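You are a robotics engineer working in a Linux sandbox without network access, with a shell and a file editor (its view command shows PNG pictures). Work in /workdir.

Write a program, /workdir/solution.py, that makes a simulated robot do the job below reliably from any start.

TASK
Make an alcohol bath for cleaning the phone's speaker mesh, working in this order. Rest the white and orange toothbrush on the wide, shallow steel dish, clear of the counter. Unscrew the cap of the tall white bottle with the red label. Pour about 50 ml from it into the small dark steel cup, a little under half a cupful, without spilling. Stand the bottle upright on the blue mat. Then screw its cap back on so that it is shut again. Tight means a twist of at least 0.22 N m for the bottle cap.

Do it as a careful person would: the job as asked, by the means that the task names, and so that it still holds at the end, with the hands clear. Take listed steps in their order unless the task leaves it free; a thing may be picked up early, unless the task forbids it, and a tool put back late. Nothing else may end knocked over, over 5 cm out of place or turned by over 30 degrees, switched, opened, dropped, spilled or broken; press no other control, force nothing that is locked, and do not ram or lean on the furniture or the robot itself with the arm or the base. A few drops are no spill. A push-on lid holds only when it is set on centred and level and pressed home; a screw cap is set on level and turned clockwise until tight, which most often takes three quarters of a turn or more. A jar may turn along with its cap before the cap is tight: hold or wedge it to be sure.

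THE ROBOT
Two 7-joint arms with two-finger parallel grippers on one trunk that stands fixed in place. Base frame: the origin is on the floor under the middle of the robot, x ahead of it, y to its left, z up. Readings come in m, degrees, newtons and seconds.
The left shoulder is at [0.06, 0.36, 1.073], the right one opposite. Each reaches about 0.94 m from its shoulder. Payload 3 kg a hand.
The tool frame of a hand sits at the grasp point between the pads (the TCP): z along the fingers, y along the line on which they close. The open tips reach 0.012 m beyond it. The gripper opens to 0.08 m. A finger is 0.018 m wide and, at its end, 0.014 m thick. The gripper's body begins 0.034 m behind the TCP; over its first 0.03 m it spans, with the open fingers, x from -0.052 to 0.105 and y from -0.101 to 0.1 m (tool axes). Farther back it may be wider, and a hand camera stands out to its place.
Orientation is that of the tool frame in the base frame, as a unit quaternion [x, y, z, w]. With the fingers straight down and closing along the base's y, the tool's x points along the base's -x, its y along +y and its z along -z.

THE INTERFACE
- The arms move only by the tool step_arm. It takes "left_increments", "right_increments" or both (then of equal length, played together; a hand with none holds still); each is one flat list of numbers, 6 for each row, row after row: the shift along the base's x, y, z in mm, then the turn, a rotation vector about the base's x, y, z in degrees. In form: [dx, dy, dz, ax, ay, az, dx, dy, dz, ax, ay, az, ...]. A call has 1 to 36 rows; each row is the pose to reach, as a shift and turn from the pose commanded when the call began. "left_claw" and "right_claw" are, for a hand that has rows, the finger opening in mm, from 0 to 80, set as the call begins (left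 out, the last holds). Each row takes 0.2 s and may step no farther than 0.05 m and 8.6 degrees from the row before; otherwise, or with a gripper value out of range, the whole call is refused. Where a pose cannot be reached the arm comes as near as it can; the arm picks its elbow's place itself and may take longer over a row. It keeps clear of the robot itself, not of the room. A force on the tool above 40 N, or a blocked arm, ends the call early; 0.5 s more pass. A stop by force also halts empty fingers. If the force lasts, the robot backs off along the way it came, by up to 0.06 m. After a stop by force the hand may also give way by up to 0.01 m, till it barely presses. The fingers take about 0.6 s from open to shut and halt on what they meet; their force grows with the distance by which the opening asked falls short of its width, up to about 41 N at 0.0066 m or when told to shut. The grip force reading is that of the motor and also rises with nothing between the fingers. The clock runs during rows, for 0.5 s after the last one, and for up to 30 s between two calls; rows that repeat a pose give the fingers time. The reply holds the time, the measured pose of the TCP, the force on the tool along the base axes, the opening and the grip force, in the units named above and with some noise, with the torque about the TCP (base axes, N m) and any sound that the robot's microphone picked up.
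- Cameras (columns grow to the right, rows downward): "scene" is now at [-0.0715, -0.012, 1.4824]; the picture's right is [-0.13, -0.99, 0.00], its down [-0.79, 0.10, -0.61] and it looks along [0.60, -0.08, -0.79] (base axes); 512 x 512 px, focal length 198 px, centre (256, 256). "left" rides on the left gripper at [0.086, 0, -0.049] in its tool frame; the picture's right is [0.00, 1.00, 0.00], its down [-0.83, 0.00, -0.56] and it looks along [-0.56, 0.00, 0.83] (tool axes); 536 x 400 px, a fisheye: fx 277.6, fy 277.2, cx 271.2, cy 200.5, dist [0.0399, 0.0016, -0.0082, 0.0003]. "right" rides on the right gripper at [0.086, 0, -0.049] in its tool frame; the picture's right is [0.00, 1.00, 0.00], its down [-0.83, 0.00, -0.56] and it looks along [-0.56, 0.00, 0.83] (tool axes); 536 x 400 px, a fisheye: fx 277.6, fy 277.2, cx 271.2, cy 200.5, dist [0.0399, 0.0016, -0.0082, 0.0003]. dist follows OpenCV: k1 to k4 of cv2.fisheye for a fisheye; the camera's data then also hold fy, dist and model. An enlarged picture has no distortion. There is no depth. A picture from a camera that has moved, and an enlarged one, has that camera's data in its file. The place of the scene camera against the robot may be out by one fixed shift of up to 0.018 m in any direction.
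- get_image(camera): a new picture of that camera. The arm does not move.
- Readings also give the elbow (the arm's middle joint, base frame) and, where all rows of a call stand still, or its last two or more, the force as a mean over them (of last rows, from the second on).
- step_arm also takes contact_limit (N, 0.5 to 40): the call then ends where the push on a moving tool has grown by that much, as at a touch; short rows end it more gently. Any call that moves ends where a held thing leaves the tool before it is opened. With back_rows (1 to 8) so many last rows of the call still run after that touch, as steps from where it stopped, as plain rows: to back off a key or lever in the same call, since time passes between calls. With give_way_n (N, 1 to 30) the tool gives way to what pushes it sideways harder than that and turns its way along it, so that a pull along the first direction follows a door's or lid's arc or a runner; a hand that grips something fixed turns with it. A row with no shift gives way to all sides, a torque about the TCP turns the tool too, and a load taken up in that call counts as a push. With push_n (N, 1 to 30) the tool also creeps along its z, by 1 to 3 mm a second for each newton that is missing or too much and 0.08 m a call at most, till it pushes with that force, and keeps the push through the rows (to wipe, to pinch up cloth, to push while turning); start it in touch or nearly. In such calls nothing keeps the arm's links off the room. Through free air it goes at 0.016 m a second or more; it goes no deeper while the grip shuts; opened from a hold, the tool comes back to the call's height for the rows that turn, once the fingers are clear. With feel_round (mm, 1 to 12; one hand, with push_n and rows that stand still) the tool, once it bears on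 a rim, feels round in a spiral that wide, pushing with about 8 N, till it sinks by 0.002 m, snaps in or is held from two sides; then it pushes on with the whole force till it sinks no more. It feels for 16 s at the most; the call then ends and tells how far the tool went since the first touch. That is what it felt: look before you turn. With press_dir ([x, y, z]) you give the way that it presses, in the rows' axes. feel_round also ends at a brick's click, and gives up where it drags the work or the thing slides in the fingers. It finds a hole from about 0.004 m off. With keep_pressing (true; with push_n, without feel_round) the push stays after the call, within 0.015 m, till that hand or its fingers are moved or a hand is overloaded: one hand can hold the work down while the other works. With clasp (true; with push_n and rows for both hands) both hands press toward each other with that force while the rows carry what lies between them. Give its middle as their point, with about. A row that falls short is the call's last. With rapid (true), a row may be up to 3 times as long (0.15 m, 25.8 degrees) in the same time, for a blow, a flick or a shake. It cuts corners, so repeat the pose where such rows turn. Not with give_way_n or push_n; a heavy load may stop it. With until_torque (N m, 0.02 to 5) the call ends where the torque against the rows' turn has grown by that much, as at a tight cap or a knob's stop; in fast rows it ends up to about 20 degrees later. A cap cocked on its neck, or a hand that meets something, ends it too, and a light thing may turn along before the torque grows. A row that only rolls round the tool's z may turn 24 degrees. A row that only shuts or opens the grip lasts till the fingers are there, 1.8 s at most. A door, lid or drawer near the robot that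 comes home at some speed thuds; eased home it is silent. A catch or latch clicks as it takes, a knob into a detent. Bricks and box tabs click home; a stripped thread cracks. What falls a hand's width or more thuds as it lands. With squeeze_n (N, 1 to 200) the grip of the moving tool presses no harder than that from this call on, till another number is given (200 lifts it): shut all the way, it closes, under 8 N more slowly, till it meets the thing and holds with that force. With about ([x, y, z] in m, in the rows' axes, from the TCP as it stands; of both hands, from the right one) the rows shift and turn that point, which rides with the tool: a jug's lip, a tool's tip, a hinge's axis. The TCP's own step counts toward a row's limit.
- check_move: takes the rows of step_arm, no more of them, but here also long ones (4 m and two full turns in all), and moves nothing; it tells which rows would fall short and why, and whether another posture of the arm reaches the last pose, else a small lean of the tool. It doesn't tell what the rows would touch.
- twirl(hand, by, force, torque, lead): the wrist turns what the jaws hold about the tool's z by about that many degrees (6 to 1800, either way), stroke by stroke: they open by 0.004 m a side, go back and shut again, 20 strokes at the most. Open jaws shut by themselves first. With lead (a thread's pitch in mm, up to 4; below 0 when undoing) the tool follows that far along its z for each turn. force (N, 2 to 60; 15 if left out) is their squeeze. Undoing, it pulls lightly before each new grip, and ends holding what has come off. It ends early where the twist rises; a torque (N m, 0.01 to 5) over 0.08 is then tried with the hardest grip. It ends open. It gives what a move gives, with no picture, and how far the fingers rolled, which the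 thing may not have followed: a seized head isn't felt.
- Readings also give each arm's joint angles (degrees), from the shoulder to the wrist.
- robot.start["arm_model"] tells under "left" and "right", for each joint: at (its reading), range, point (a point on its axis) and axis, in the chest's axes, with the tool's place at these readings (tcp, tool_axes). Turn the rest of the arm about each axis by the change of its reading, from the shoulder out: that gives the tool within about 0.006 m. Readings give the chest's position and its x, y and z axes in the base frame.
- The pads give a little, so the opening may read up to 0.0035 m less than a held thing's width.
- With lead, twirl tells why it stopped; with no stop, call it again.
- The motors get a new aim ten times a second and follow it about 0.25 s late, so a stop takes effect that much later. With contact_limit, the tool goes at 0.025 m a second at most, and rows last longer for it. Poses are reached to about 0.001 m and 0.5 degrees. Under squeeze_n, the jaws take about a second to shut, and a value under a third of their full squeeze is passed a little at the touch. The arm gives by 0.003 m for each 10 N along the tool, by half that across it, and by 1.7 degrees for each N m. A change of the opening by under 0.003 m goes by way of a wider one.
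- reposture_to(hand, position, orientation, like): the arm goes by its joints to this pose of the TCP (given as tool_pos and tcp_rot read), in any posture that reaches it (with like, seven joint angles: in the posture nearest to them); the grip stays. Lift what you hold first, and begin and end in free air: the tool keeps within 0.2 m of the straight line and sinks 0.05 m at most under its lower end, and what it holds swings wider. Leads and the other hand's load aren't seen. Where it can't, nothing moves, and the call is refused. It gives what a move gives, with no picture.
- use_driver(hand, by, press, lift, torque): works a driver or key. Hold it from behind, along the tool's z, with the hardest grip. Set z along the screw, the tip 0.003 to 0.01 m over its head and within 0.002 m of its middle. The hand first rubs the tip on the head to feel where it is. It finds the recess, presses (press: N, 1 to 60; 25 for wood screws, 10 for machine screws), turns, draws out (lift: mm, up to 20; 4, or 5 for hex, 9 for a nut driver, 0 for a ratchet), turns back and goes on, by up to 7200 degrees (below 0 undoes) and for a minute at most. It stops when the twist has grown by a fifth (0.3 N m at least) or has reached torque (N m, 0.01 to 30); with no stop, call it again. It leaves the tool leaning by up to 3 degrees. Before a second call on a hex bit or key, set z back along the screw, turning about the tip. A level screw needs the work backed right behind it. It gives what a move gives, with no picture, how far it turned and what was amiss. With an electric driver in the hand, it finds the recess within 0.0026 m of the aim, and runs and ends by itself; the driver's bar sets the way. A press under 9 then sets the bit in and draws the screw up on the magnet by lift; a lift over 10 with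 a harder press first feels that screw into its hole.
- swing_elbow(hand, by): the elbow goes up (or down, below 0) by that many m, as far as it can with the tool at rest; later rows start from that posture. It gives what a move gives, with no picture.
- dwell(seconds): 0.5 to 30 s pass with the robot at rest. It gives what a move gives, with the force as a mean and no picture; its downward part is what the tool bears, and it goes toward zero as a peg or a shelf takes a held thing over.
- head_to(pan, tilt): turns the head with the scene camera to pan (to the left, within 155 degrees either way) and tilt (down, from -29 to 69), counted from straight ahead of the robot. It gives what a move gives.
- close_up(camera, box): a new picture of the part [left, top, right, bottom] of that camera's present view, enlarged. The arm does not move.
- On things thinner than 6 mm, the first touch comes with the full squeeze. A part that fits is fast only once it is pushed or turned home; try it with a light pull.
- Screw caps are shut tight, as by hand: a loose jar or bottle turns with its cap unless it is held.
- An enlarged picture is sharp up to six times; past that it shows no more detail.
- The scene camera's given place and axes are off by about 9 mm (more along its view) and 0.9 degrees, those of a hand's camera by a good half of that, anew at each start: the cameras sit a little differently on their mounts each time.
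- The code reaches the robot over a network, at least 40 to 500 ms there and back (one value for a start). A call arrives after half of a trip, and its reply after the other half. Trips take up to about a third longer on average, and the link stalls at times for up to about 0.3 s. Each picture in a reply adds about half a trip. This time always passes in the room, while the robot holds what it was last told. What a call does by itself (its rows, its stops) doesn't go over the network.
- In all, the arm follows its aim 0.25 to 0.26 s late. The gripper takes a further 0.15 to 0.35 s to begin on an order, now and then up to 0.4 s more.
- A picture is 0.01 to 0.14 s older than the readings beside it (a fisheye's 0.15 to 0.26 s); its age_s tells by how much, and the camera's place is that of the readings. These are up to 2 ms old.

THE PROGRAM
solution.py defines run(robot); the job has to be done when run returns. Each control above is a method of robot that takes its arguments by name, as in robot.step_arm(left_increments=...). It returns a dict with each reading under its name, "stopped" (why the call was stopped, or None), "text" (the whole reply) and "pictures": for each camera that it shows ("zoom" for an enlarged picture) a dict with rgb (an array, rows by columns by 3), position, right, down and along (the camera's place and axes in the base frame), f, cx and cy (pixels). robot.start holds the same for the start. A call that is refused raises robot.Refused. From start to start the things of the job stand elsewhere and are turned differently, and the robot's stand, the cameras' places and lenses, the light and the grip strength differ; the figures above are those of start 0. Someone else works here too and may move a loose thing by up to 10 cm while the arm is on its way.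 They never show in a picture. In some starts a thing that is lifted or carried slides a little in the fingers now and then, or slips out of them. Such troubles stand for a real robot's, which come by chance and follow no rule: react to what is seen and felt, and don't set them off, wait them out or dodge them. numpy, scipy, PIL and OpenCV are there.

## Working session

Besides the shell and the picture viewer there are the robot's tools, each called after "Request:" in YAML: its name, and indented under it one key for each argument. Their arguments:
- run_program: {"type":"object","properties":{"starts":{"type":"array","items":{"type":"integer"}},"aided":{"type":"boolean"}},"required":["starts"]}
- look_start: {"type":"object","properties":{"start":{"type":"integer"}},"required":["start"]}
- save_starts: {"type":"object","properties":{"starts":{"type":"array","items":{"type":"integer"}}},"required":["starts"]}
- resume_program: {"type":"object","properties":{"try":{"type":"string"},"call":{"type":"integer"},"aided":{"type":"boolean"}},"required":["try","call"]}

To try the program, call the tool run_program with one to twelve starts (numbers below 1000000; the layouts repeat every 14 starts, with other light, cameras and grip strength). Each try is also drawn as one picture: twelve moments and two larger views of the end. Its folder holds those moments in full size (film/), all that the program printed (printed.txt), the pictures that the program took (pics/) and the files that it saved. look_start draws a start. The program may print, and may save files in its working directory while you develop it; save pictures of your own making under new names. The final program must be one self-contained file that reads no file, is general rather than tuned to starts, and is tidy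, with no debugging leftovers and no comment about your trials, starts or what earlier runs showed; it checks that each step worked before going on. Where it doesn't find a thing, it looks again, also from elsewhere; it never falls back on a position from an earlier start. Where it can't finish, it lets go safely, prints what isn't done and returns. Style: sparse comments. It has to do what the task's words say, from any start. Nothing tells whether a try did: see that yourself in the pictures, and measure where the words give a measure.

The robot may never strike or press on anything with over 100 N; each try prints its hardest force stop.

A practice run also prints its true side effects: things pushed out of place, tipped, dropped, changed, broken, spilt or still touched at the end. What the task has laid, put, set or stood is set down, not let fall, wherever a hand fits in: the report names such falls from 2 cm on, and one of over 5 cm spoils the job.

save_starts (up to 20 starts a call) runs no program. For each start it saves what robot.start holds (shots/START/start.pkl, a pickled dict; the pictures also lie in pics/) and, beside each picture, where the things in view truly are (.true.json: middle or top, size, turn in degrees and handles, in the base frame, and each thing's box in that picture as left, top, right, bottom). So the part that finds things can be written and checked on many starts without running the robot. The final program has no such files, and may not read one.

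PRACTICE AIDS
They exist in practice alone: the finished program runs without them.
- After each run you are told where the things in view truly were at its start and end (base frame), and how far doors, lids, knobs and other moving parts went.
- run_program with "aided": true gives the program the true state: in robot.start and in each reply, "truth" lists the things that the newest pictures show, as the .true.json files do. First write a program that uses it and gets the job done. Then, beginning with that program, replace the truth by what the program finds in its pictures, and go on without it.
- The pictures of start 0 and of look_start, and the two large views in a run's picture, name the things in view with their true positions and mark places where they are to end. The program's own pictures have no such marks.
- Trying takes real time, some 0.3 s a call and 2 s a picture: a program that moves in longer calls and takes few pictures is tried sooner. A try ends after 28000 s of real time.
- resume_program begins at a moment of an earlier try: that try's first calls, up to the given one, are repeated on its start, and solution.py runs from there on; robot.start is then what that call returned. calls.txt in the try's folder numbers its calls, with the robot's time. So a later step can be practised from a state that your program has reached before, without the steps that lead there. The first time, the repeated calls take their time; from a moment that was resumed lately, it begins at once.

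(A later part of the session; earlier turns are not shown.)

View /workdir/v/right_all.png

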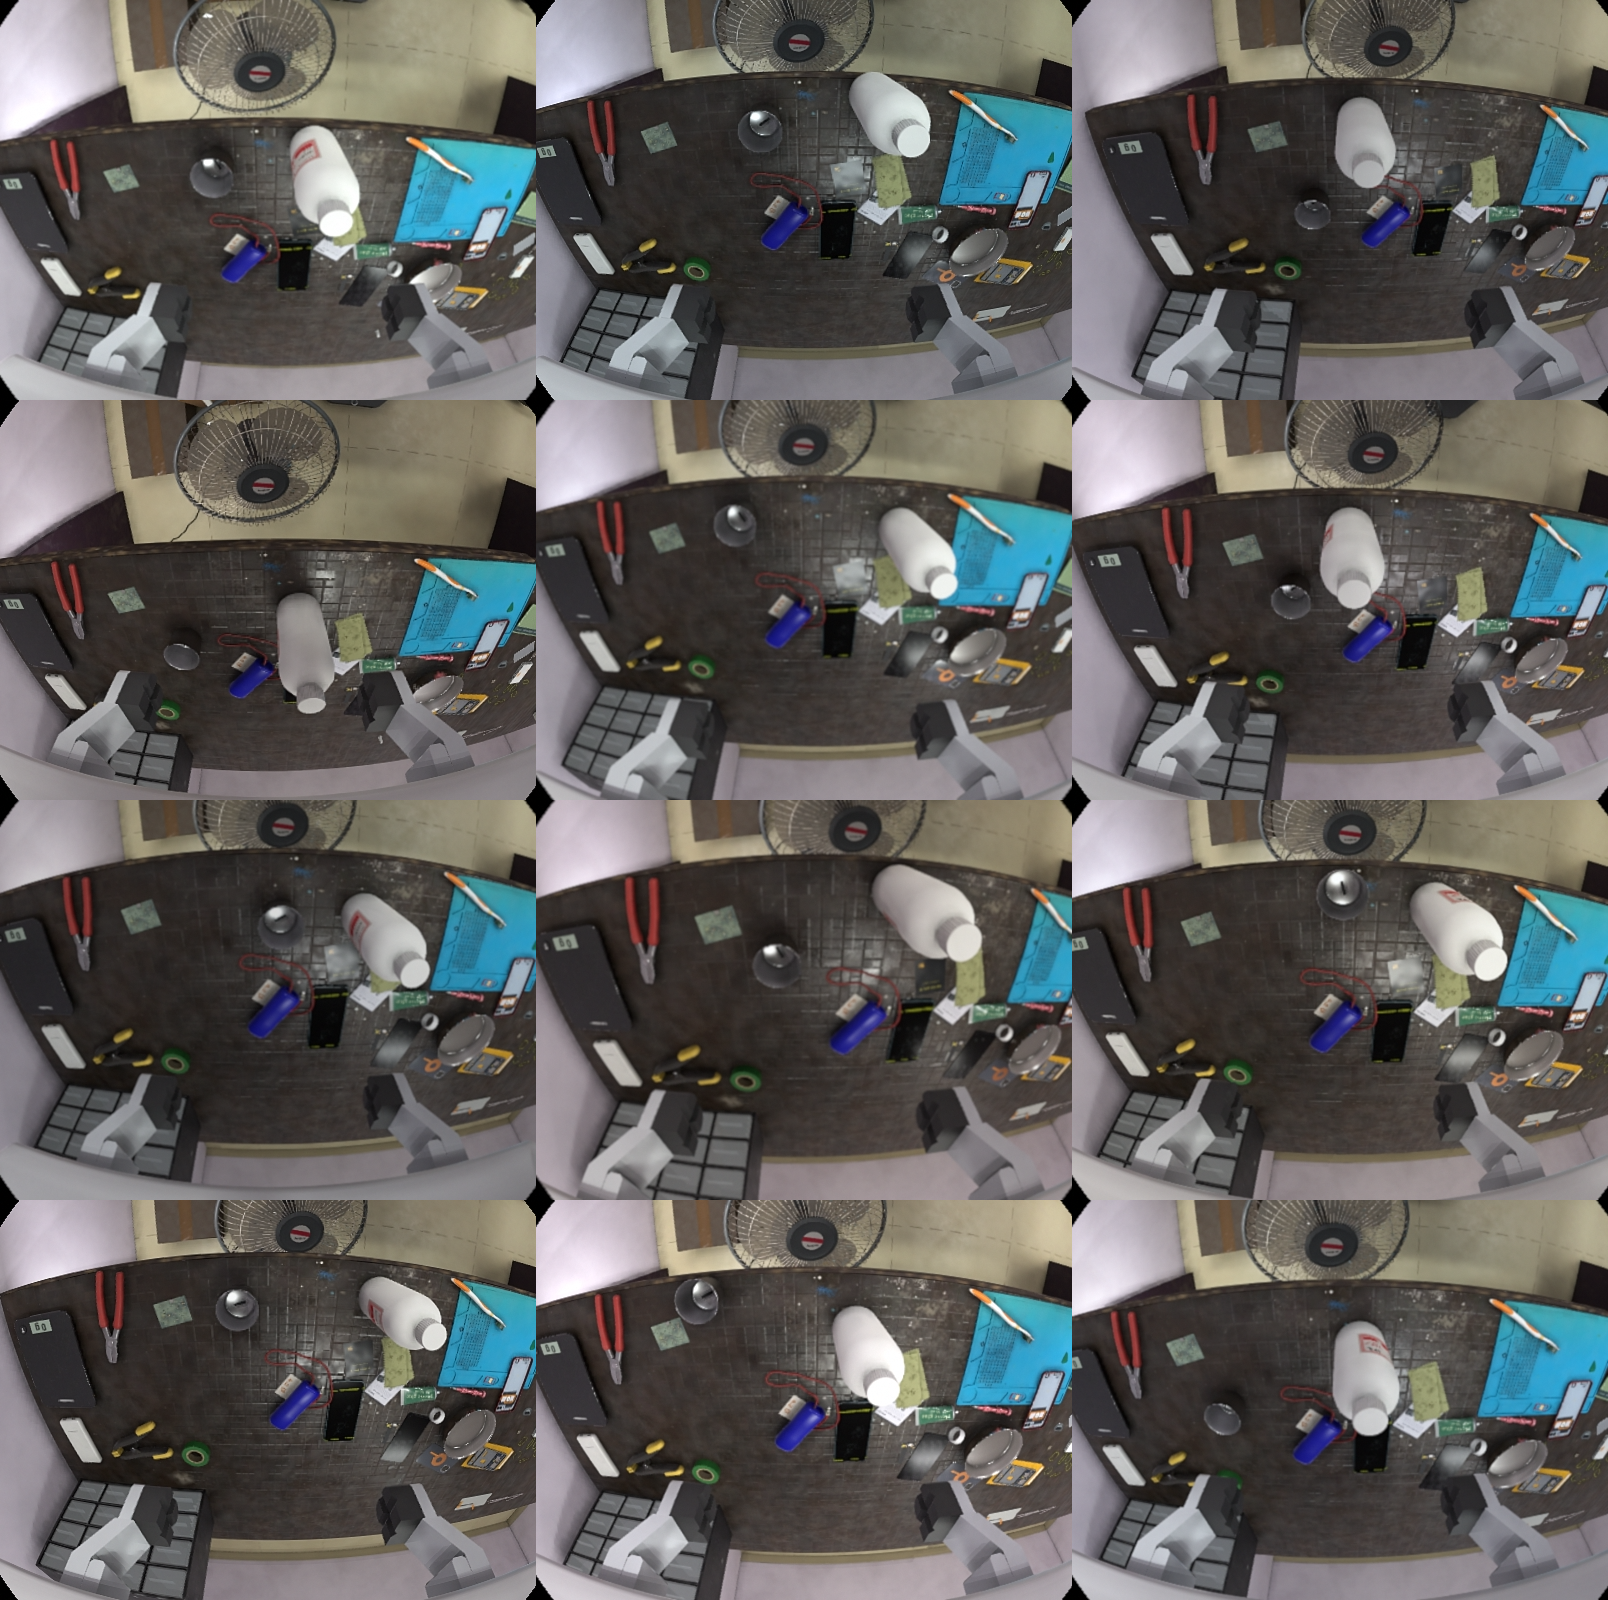

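View /workdir/v/left_all.png

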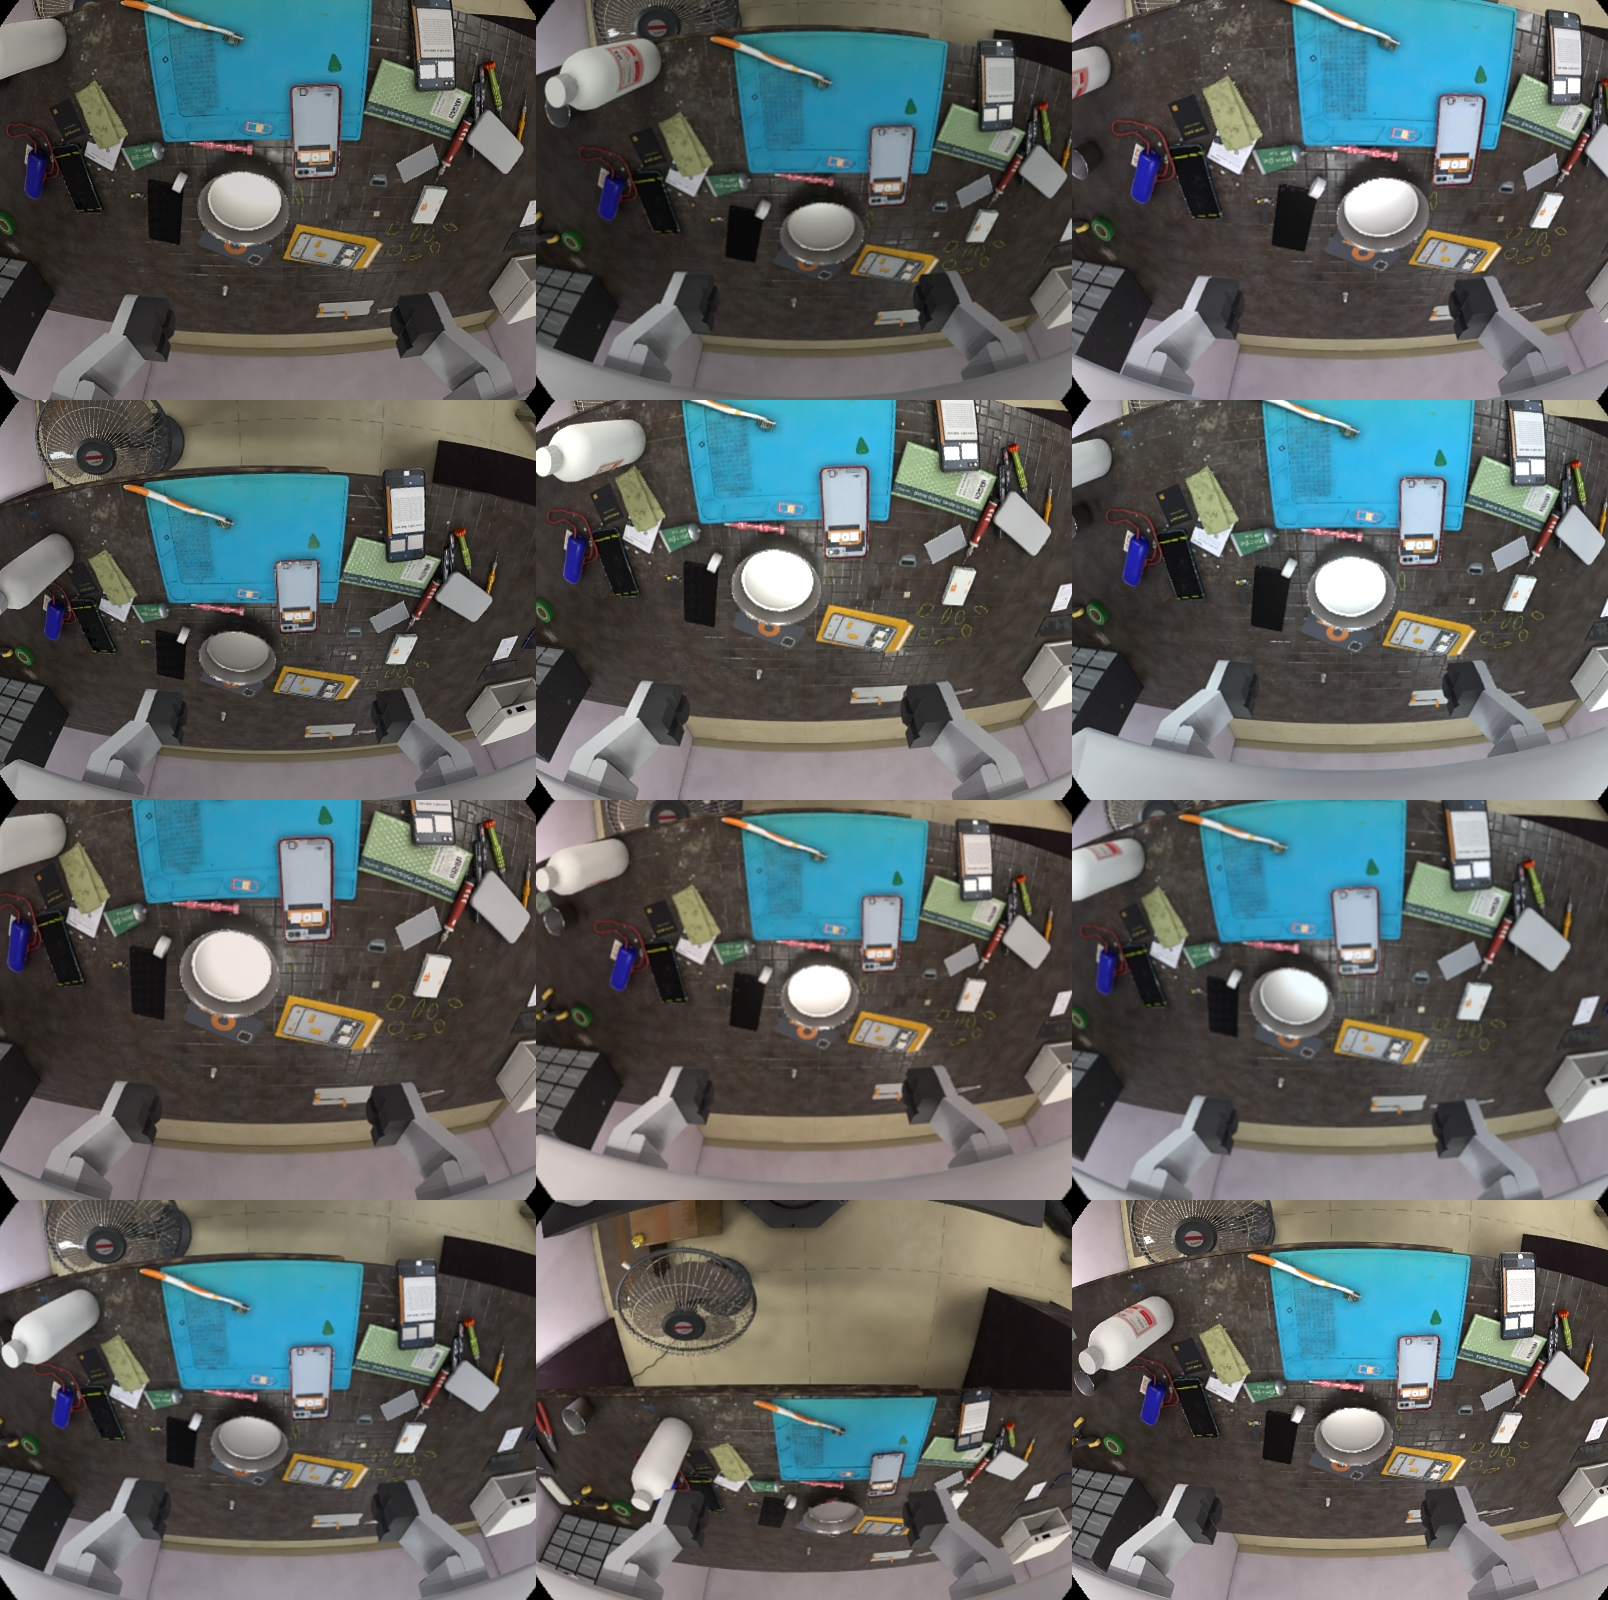

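View /workdir/v/scene_all.png

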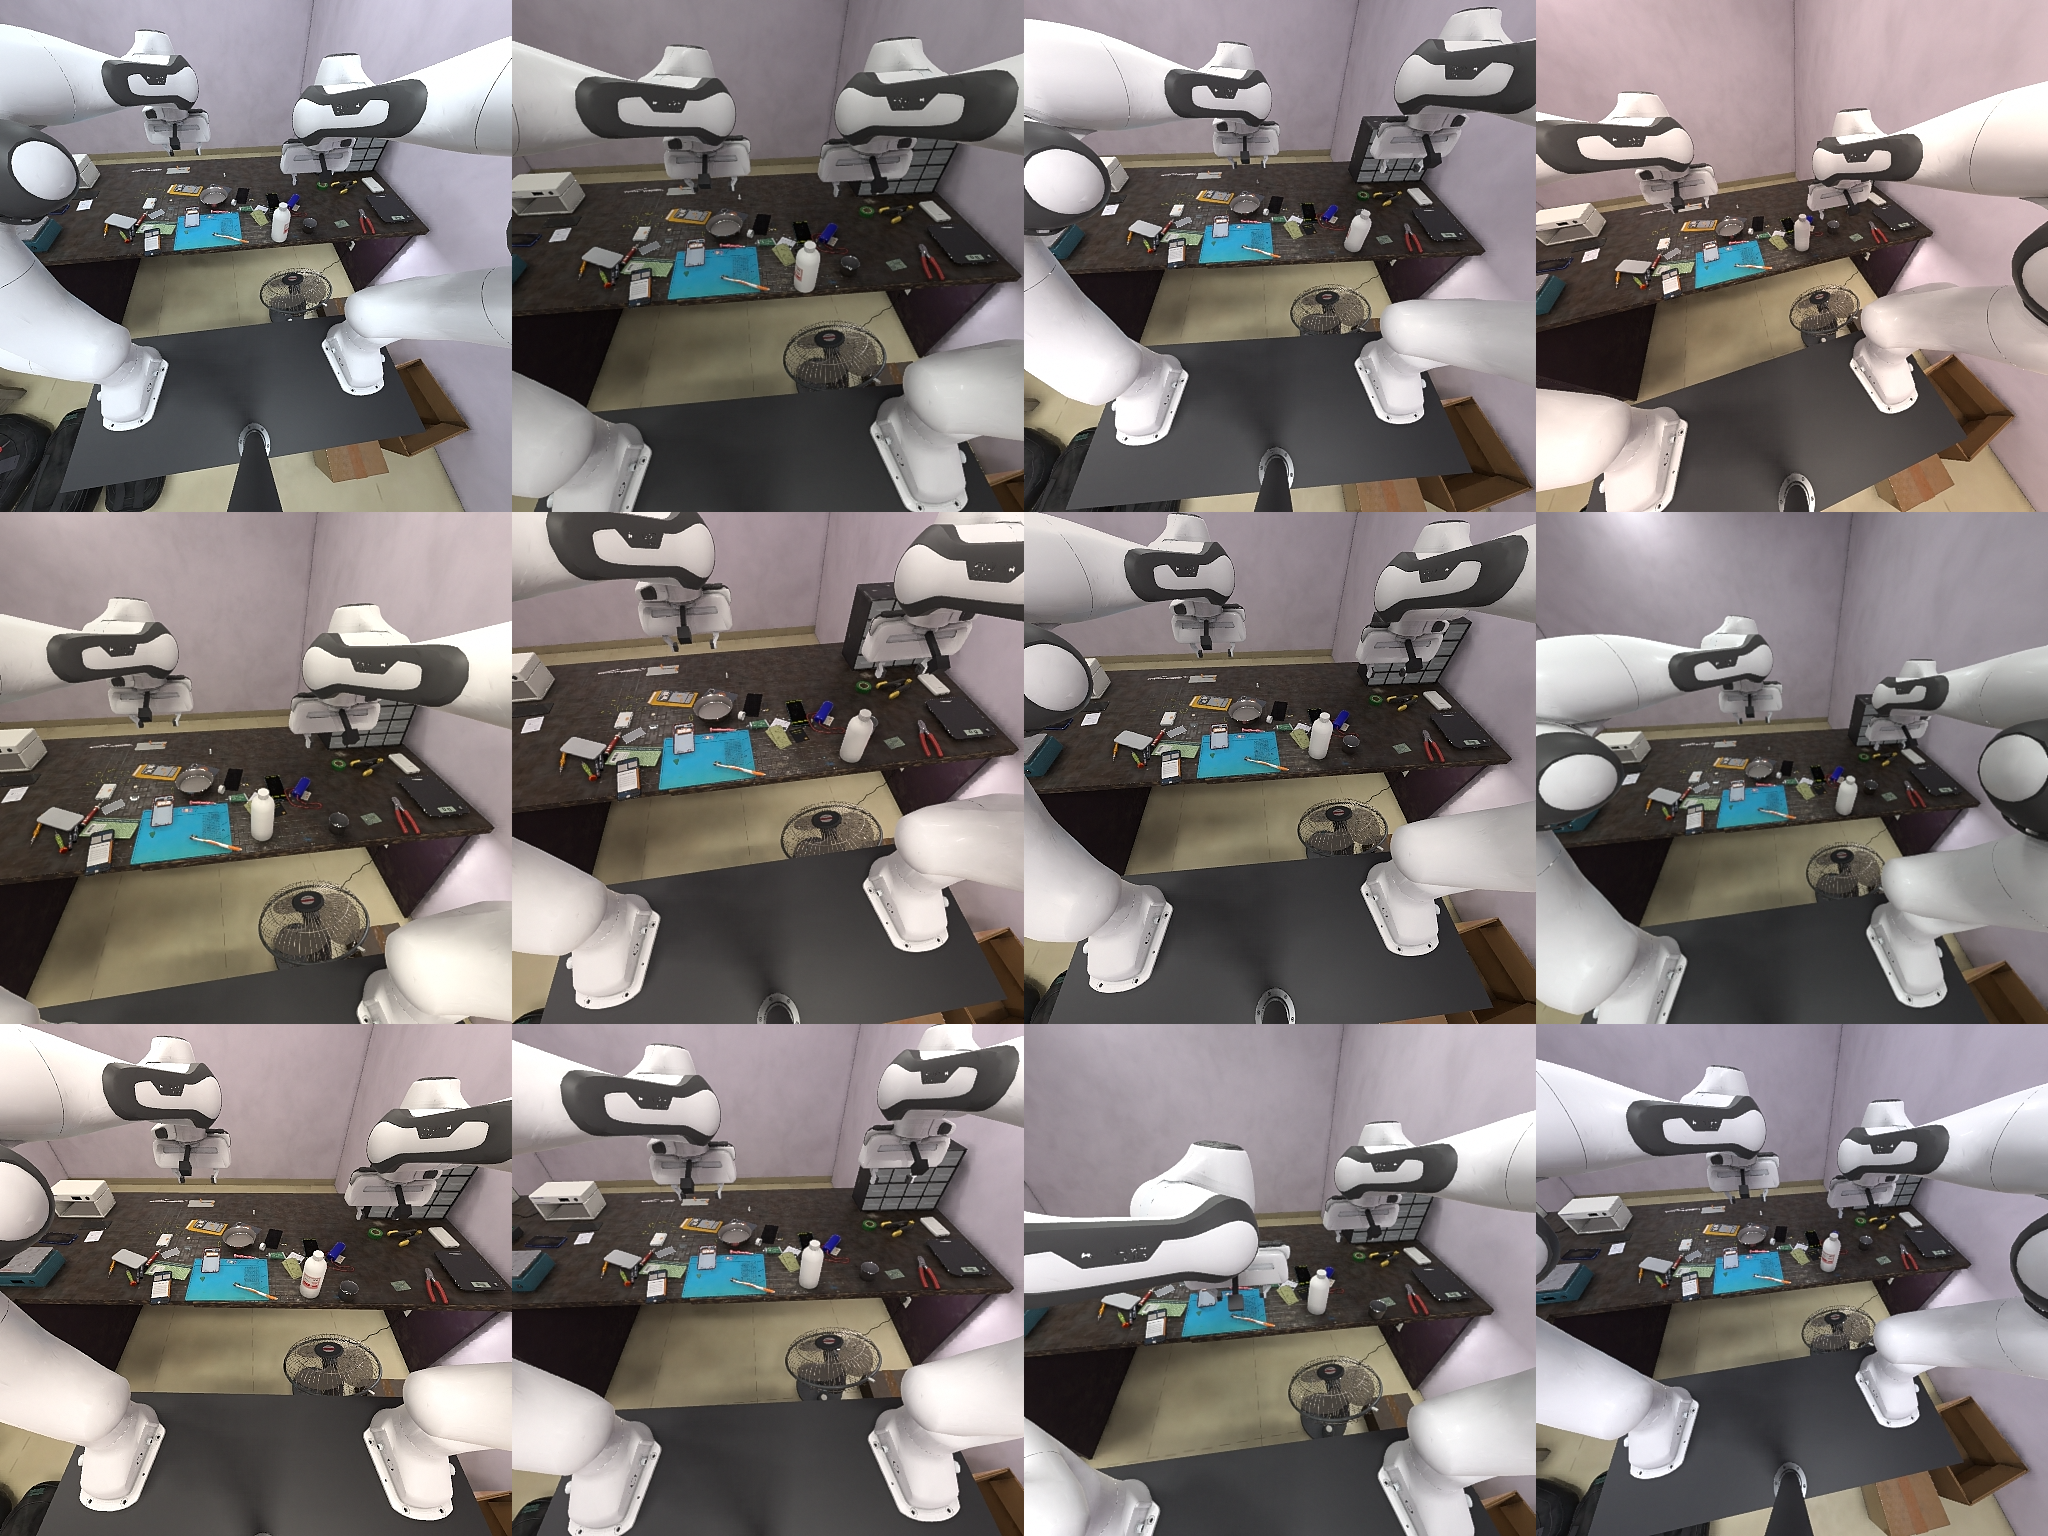

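```bash
cd /workdir; cat > solution.py <<'E'
import numpy as np, time, os
def run(robot):
    print(os.getcwd(), os.listdir('.'))
    print([a for a in dir(robot) if not a.startswith('_')])
    print(robot.start.get('truth'))
    for s in (0.5,0.5,2,2,2,10,10,10,30,30,30):
        r=robot.dwell(seconds=s)
        print(s,r['clock'],r['left_force'],r['left_moment'],r['right_force'],r['right_moment'])
    print(r['text'])
    r=robot.close_up(camera='scene',box=[200,180,330,260]); print(r['text'], {k:v for k,v in r['pictures']['zoom'].items() if k!='rgb'}, r['pictures']['zoom']['rgb'].shape)
    r=robot.close_up(camera='right',box=[270,110,390,250]); print(r['text'], {k:v for k,v in r['pictures']['zoom'].items() if k!='rgb'}, r['pictures']['zoom']['rgb'].shape)
    r=robot.close_up(camera='right',box=[175,135,255,215])
    r=robot.close_up(camera='right',box=[395,120,495,200])
    r=robot.close_up(camera='left',box=[185,150,305,260])
    r=robot.step_arm(left_increments=[0,0,10,0,0,0]); print(r['text'], r['pictures'].keys(), r.keys())
    r=robot.check_move(left_increments=[0,0,10,0,0,0, 600,0,0,0,0,0]); print(r)
    r=robot.head_to(pan=0,tilt=45); print(r['text'], r['pictures'].keys())
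    r=robot.get_image(camera='left'); print(r['text'], r['pictures'].keys(), r.keys())
E
```

```text
(no output)
```

Request:
run_program:
  starts: [0]
  aided: true

```text
start 0: the program ran to its end; ended at 141 s after 20 calls; force stops 0; side effects: none; picture: runs/002_start0/film.png
truly, at the start (base frame, m): toothbrush middle [0.556, 0.033, 0.809], turned -113.0 degrees; steel parts dish middle [0.85, 0.11, 0.821], turned -90.0 degrees; alcohol bottle middle [0.545, -0.196, 0.893], turned -27.0 degrees; steel rinse cup middle [0.573, -0.346, 0.826], turned -151.0 degrees; silicone repair mat middle [0.628, 0.137, 0.802], turned -90.0 degrees; bottle cap middle [0.545, -0.196, 0.98], turned -27.0 degrees; sim tray middle [0.721, 0.136, 0.803], turned -100.0 degrees; pink swivel cap middle [0.755, 0.123, 0.808], turned to -0.0 degrees (shut 0.0, open 360.0); phone back cover middle [0.73, 0.223, 0.808], turned 94.0 degrees; pry pick middle [0.621, 0.243, 0.802], turned -80.0 degrees; pink screwdriver middle [0.748, 0.068, 0.806], turned 83.0 degrees; tape roll middle [0.808, 0.004, 0.816], turned -31.0 degrees; black wrapper middle [0.687, -0.199, 0.8]; glue tube middle [0.758, -0.049, 0.809], turned -165.0 degrees; microfibre cloth middle [0.687, -0.125, 0.805]; used display pouch middle [0.668, 0.387, 0.806], turned 169.0 degrees
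truly, at the end (base frame, m): toothbrush middle [0.556, 0.033, 0.809], turned -113.0 degrees; steel parts dish middle [0.85, 0.11, 0.821], turned -90.0 degrees; alcohol bottle middle [0.545, -0.196, 0.893], turned -27.0 degrees; steel rinse cup middle [0.573, -0.346, 0.826], turned -151.0 degrees; silicone repair mat middle [0.628, 0.137, 0.802], turned -90.0 degrees; bottle cap middle [0.545, -0.196, 0.98], turned -27.0 degrees; sim tray middle [0.721, 0.136, 0.803], turned -100.0 degrees; pink swivel cap middle [0.755, 0.123, 0.808], turned to -0.0 degrees (shut 0.0, open 360.0); phone back cover middle [0.73, 0.223, 0.808], turned 94.0 degrees; pry pick middle [0.621, 0.243, 0.802], turned -80.0 degrees; pink screwdriver middle [0.748, 0.068, 0.806], turned 83.0 degrees; black wrapper middle [0.687, -0.199, 0.8]; rubber band middle [0.843, 0.203, 0.801], turned -86.0 degrees; tape roll middle [0.808, 0.004, 0.816], turned -31.0 degrees; microfibre cloth middle [0.687, -0.125, 0.805]; red lead middle [0.726, -0.298, 0.805]
truly, parts that move: pink swivel cap turns from 0 (shut) to 360 (open) degrees: -0 at the start, -0 to -0 on the way, -0 at the end
033, 0.019], 'yaw': -27.0, 'tilt': 0, 'foot_top_z': [0.97, 0.989]}, {'name': 'sim tray', 'centre': [0.721, 0.136, 0.803], 'size': [0.037, 0.018, 0.002], 'yaw': -100.0, 'tilt': 0, 'foot_top_z': [0.802, 0.804]}, {'name': 'pink swivel cap', 'centre': [0.755, 0.123, 0.808], 'moves': 'turns', 'axis': [-0.13, -0.99, -0.03], 'pivot': [0.755, 0.127, 0.808], 'now': -0.0, 'shut_open': [0.0, 360.0]}, {'name': 'phone back cover', 'centre': [0.73, 0.223, 0.808], 'size': [0.076, 0.156, 0.007], 'yaw': 94.0, 'tilt': 180, 'foot_top_z': [0.804, 0.811]}, {'name': 'pry pick', 'centre': [0.621, 0.243, 0.802], 'size': [0.02, 0.027, 0.001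], 'yaw': -80.0, 'tilt': 0, 'foot_top_z': [0.802, 0.803]}, {'name': 'pink screwdriver', 'centre': [0.748, 0.068, 0.806], 'size': [0.012, 0.012, 0.102], 'yaw': 83.0, 'tilt': 91, 'foot_top_z': [0.799, 0.813]}, {'name': 'black wrapper', 'centre': [0.687, -0.199, 0.8], 'corners': [[0.726, -0.218, 0.8], [0.715, -0.165, 0.801], [0.648, -0.18, 0.8], [0.659, -0.234, 0.8]], 'top_z': 0.801}, {'name': 'rubber band', 'centre': [0.843, 0.203, 0.801], 'size': [0.013, 0.039, 0.002], 'yaw': -86.0, 'tilt': 0, 'foot_top_z': [0.8, 0.801]}, {'name': 'tape roll', 'centre': [0.808, 0.004, 0.816], 'size': [0.033, 0.033, 0.014], 'yaw': -31.0, 'tilt': 90, 'foot_top_z': [0.797, 0.835]}, {'name': 'microfibre cloth', 'centre': [0.687, -0.125, 0.805], 'corners': [[0.746, -0.14, 0.806], [0.723, -0.074, 0.803], [0.625, -0.118, 0.803], [0.641, -0.163, 0.804]], 'top_z': 0.811}, {'name': 'red lead', 'centre': [0.726, -0.298, 0.805], 'corners': [[0.816, -0.316, 0.81], [0.772, -0.247, 0.811], [0.691, -0.282, 0.802], [0.683, -0.37, 0.802]], 'top_z': 0.818}], 'pictures': {}}
clock: 140.8
left_tool_pos: [0.663, 0.1592, 1.1702]
left_tcp_rot: [0.0, 1.0, 0.0, 0.0]
left_force: [-0.1, 0.8, 0.3]
left_moment: [-0.02, -0.02, 0.0]
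left_gripper_width: 0.0801
left_finger_force: 0.0
left_joint angles: [14.1, 13.8, 5.0, 86.0, -1.2, 80.3, 19.1]
left_elbow: [0.2081, 0.3138, 1.3601]
right_tool_pos: [0.4704, -0.2506, 1.1414]
right_tcp_rot: [0.0, 1.0, 0.0, 0.0]
right_force: [0.5, 0.0, -0.3]
right_moment: [-0.02, -0.05, 0.0]
right_gripper_width: 0.0799
right_finger_force: 0.0
right_joint angles: [6.5, -24.2, 7.3, 132.9, 3.2, 71.1, 12.2]
right_elbow: [0.0023, -0.358, 1.3975]
chest position: [-0.0001, -0.0, 1.073]
chest axes: [[1.0, 0.0, 0.0], [0.0, 1.0, 0.0], [0.0, 0.0, 1.0]]
head pan, tilt: [0.0, 45.0] dict_keys([])
taken dict_keys(['left']) dict_keys(['stopped', 'text', 'taken', 'truth', 'pictures'])
```

```bash
cd /workdir; ls -R runs/002_start0 | head -50; cut -c1-600 runs/002_start0/printed.txt | grep -v -E "^(left|right)_(tool|tcp|force|moment|grip|finger|joint|elbow)|^chest|^head"; cat runs/002_start0/calls.txt | cut -c1-200
```

```text
runs/002_start0:
calls.txt
film
film.png
pics
printed.txt
solution.py

runs/002_start0/film:
00_0s.png
01_5s.png
02_11s.png
03_11s.png
04_22s.png
05_33s.png
06_43s.png
07_74s.png
08_105s.png
09_105s.png
10_136s.png
11_141s.png

runs/002_start0/pics:
000_left.json
000_left.png
000_right.json
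000_right.png
000_scene.json
000_scene.png
020_zoom.json
020_zoom.png
021_zoom.json
021_zoom.png
022_zoom.json
022_zoom.png
023_zoom.json
023_zoom.png
024_zoom.json
024_zoom.png
028_left.json
028_left.png
/workdir/runs/002_start0 ['.link', 'solution.py', 'printed.txt', 'pics']
['Refused', 'start']
[{'name': 'toothbrush', 'centre': [0.556, 0.033, 0.809], 'size': [0.184, 0.018, 0.012], 'yaw': -113.0, 'tilt': 4, 'foot_top_z': [0.801, 0.818]}, {'name': 'steel parts dish', 'centre': [0.85, 0.11, 0.821], 'size': [0.15, 0.146, 0.042], 'yaw': -90.0, 'tilt': 0, 'foot_top_z': [0.8, 0.842]}, {'name': 'alcohol bottle', 'centre': [0.545, -0.196, 0.893], 'size': [0.073, 0.072, 0.186], 'yaw': -27.0, 'tilt': 0, 'foot_top_z': [0.8, 0.986]}, {'name': 'steel rinse cup', 'centre': [0.573, -0.346, 0.826], 'size': [0.064, 0.062, 0.052], 'yaw': -151.0, 'tilt': 0, 'foot_top_z': [0.8, 0.852]}, {'name': 'silicon
0.5 1.2 [0.5, 0.8, 0.8] [-0.05, 0.01, 0.0] [-0.4, 0.2, -0.7] [0.01, 0.0, -0.01]
0.5 2.5 [-0.5, 0.2, 0.9] [0.07, 0.03, 0.03] [-0.2, -0.5, 0.6] [-0.02, 0.0, -0.04]
2 5.3 [-0.4, 0.2, -0.5] [-0.01, 0.02, 0.04] [-0.6, -0.3, 0.6] [0.0, -0.01, 0.0]
2 8.1 [-1.1, 0.4, 0.7] [-0.01, -0.02, 0.03] [0.2, 0.1, 0.0] [0.0, -0.01, -0.02]
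2 10.9 [-0.9, 0.2, 0.6] [0.01, 0.02, 0.03] [-0.4, 0.1, -0.2] [0.07, -0.01, 0.0]
10 21.7 [0.3, 0.3, 0.2] [0.0, -0.02, 0.03] [0.6, 0.7, 0.3] [-0.07, -0.01, 0.02]
10 32.5 [0.0, 0.2, 0.0] [0.0, 0.02, 0.0] [-0.3, 0.0, 0.0] [0.01, 0.0, 0.03]
10 43.3 [-0.5, -0.3, 0.5] [0.02, -0.02, 0.0] [-0.5, 0.3, 0.2] [0.01, 0.01, 0.0]
30 74.1 [0.0, -0.4, -0.7] [-0.01, 0.01, 0.0] [0.6, -0.3, -0.1] [0.02, -0.03, -0.02]
30 104.9 [0.2, -0.9, -0.1] [0.0, -0.02, 0.01] [0.0, -0.6, -0.3] [-0.01, -0.01, -0.01]
30 135.7 [-0.4, -0.5, -0.3] [0.01, -0.01, 0.01] [0.1, 0.2, -0.2] [0.0, -0.01, 0.01]
clock: 135.7
left_mean force: [0.05, -0.04, 0.05]
right_mean force: [0.04, -0.01, 0.01]
3.94 times; it has an f, cx and cy of its own {'position': array([-0.0715, -0.012 ,  1.4824]), 'right': array([-0.1283, -0.9917,  0.    ]), 'down': array([-0.7871,  0.1019, -0.6083]), 'along': array([ 0.6033, -0.0781, -0.7937]), 'f': 779.1, 'cx': 220.6, 'cy': 397.8, 'age_s': 0.019} (512, 512, 3)
3.52 times; it has an f, cx and cy of its own {'position': array([ 0.3858, -0.2497,  1.1912]), 'right': array([0.0013, 1.    , 0.001 ]), 'down': array([ 0.8268, -0.0016,  0.5624]), 'along': array([ 0.5624,  0.    , -0.8268]), 'f': 978.2, 'cx': 40.9, 'cy': 349.1, 'age_s': 0.187} (536, 536, 3)
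clock: 139.1
left joints allow a turn about the tool's z of: [230.0, -100.0]
{'stopped': None, 'text': 'left hand would fall short: row 2 (row 2: the arm is stretched; short by 0.494 m and 0.0 degrees; no clear posture reaches the last pose from here)', 'left hand would fall short': 'row 2 (row 2: the arm is stretched; short by 0.494 m and 0.0 degrees; no clear posture reaches the last pose from here)', 'truth': [{'name': 'toothbrush', 'centre': [0.556, 0.033, 0.809], 'size': [0.184, 0.018, 0.012], 'yaw': -113.0, 'tilt': 4, 'foot_top_z': [0.801, 0.818]}, {'name': 'steel parts dish', 'centre': [0.85, 0.11, 0.821], 'size': [0.15, 0.146, 0.042], 'yaw': -90.0, 'tilt': 0, '
clock: 140.8
taken dict_keys(['left']) dict_keys(['stopped', 'text', 'taken', 'truth', 'pictures'])
1 1.2 s dwell
2 2.5 s dwell
3 5.3 s dwell
4 8.1 s dwell
5 10.9 s dwell
6 21.7 s dwell
7 32.5 s dwell
8 43.3 s dwell
9 74.1 s dwell
10 104.9 s dwell
11 135.7 s dwell
12 136.0 s close_up
13 136.5 s close_up
14 136.9 s close_up
15 137.4 s close_up
16 137.9 s close_up
17 139.1 s step_arm
18 139.4 s check_move
19 140.8 s head_to
20 141.1 s get_image
```

```bash
cd /workdir; grep -E "mean|allow" runs/002_start0/printed.txt | cut -c1-200; sed -n 14,40p runs/002_start0/printed.txt | cut -c1-200; python3 -c "
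import cv2,numpy as np
ims=[cv2.resize(cv2.imread(f'runs/002_start0/pics/0{i}_zoom.png'),(536,536)) for i in range(20,25)]
ims.append(ims[0]*0)
cv2.imwrite('v/a.png',np.vstack([np.hstack(ims[:3]),np.hstack(ims[3:])]))"
```

```text
left_mean force: [0.05, -0.04, 0.05]
right_mean force: [0.04, -0.01, 0.01]
left joints allow a turn about the tool's z of: [230.0, -100.0]
head pan, tilt: [-7.4, 52.5] dict_keys([]) dict_keys(['stopped', 'text', 'clock', 'left_tool_pos', 'left_tcp_rot', 'left_force', 'left_moment', 'left_gripper_width', 'left_finger_force', 'left_joint a
30 135.7 [-0.4, -0.5, -0.3] [0.01, -0.01, 0.01] [0.1, 0.2, -0.2] [0.0, -0.01, 0.01]
clock: 135.7
left_tool_pos: [0.6633, 0.159, 1.16]
left_tcp_rot: [0.0, 1.0, 0.0, 0.0]
left_force: [-0.4, -0.5, -0.3]
left_mean force: [0.05, -0.04, 0.05]
left_moment: [0.01, -0.01, 0.01]
left_gripper_width: 0.0801
left_finger_force: 0.0
left_joint angles: [14.1, 13.8, 4.9, 87.4, -1.2, 78.9, 19.2]
left_elbow: [0.2081, 0.3138, 1.3601]
right_tool_pos: [0.4705, -0.2505, 1.1414]
right_tcp_rot: [0.0, 1.0, 0.0, 0.0]
right_force: [0.1, 0.2, -0.2]
right_mean force: [0.04, -0.01, 0.01]
right_moment: [0.0, -0.01, 0.01]
right_gripper_width: 0.0799
right_finger_force: 0.1
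right_joint angles: [6.5, -24.2, 7.3, 132.9, 3.2, 71.1, 12.2]
right_elbow: [0.0023, -0.358, 1.3975]
chest position: [-0.0001, -0.0, 1.073]
chest axes: [[1.0, 0.0, 0.0], [0.0, 1.0, 0.0], [0.0, 0.0, 1.0]]
head pan, tilt: [-7.4, 52.5]
3.94 times; it has an f, cx and cy of its own {'position': array([-0.0715, -0.012 ,  1.4824]), 'right': array([-0.1283, -0.9917,  0.    ]), 'down': array([-0.7871,  0.1019, -0.6083]), 'along': array([
3.52 times; it has an f, cx and cy of its own {'position': array([ 0.3858, -0.2497,  1.1912]), 'right': array([0.0013, 1.    , 0.001 ]), 'down': array([ 0.8268, -0.0016,  0.5624]), 'along': array([ 0.
clock: 139.1
left_tool_pos: [0.6632, 0.1592, 1.1698]
```

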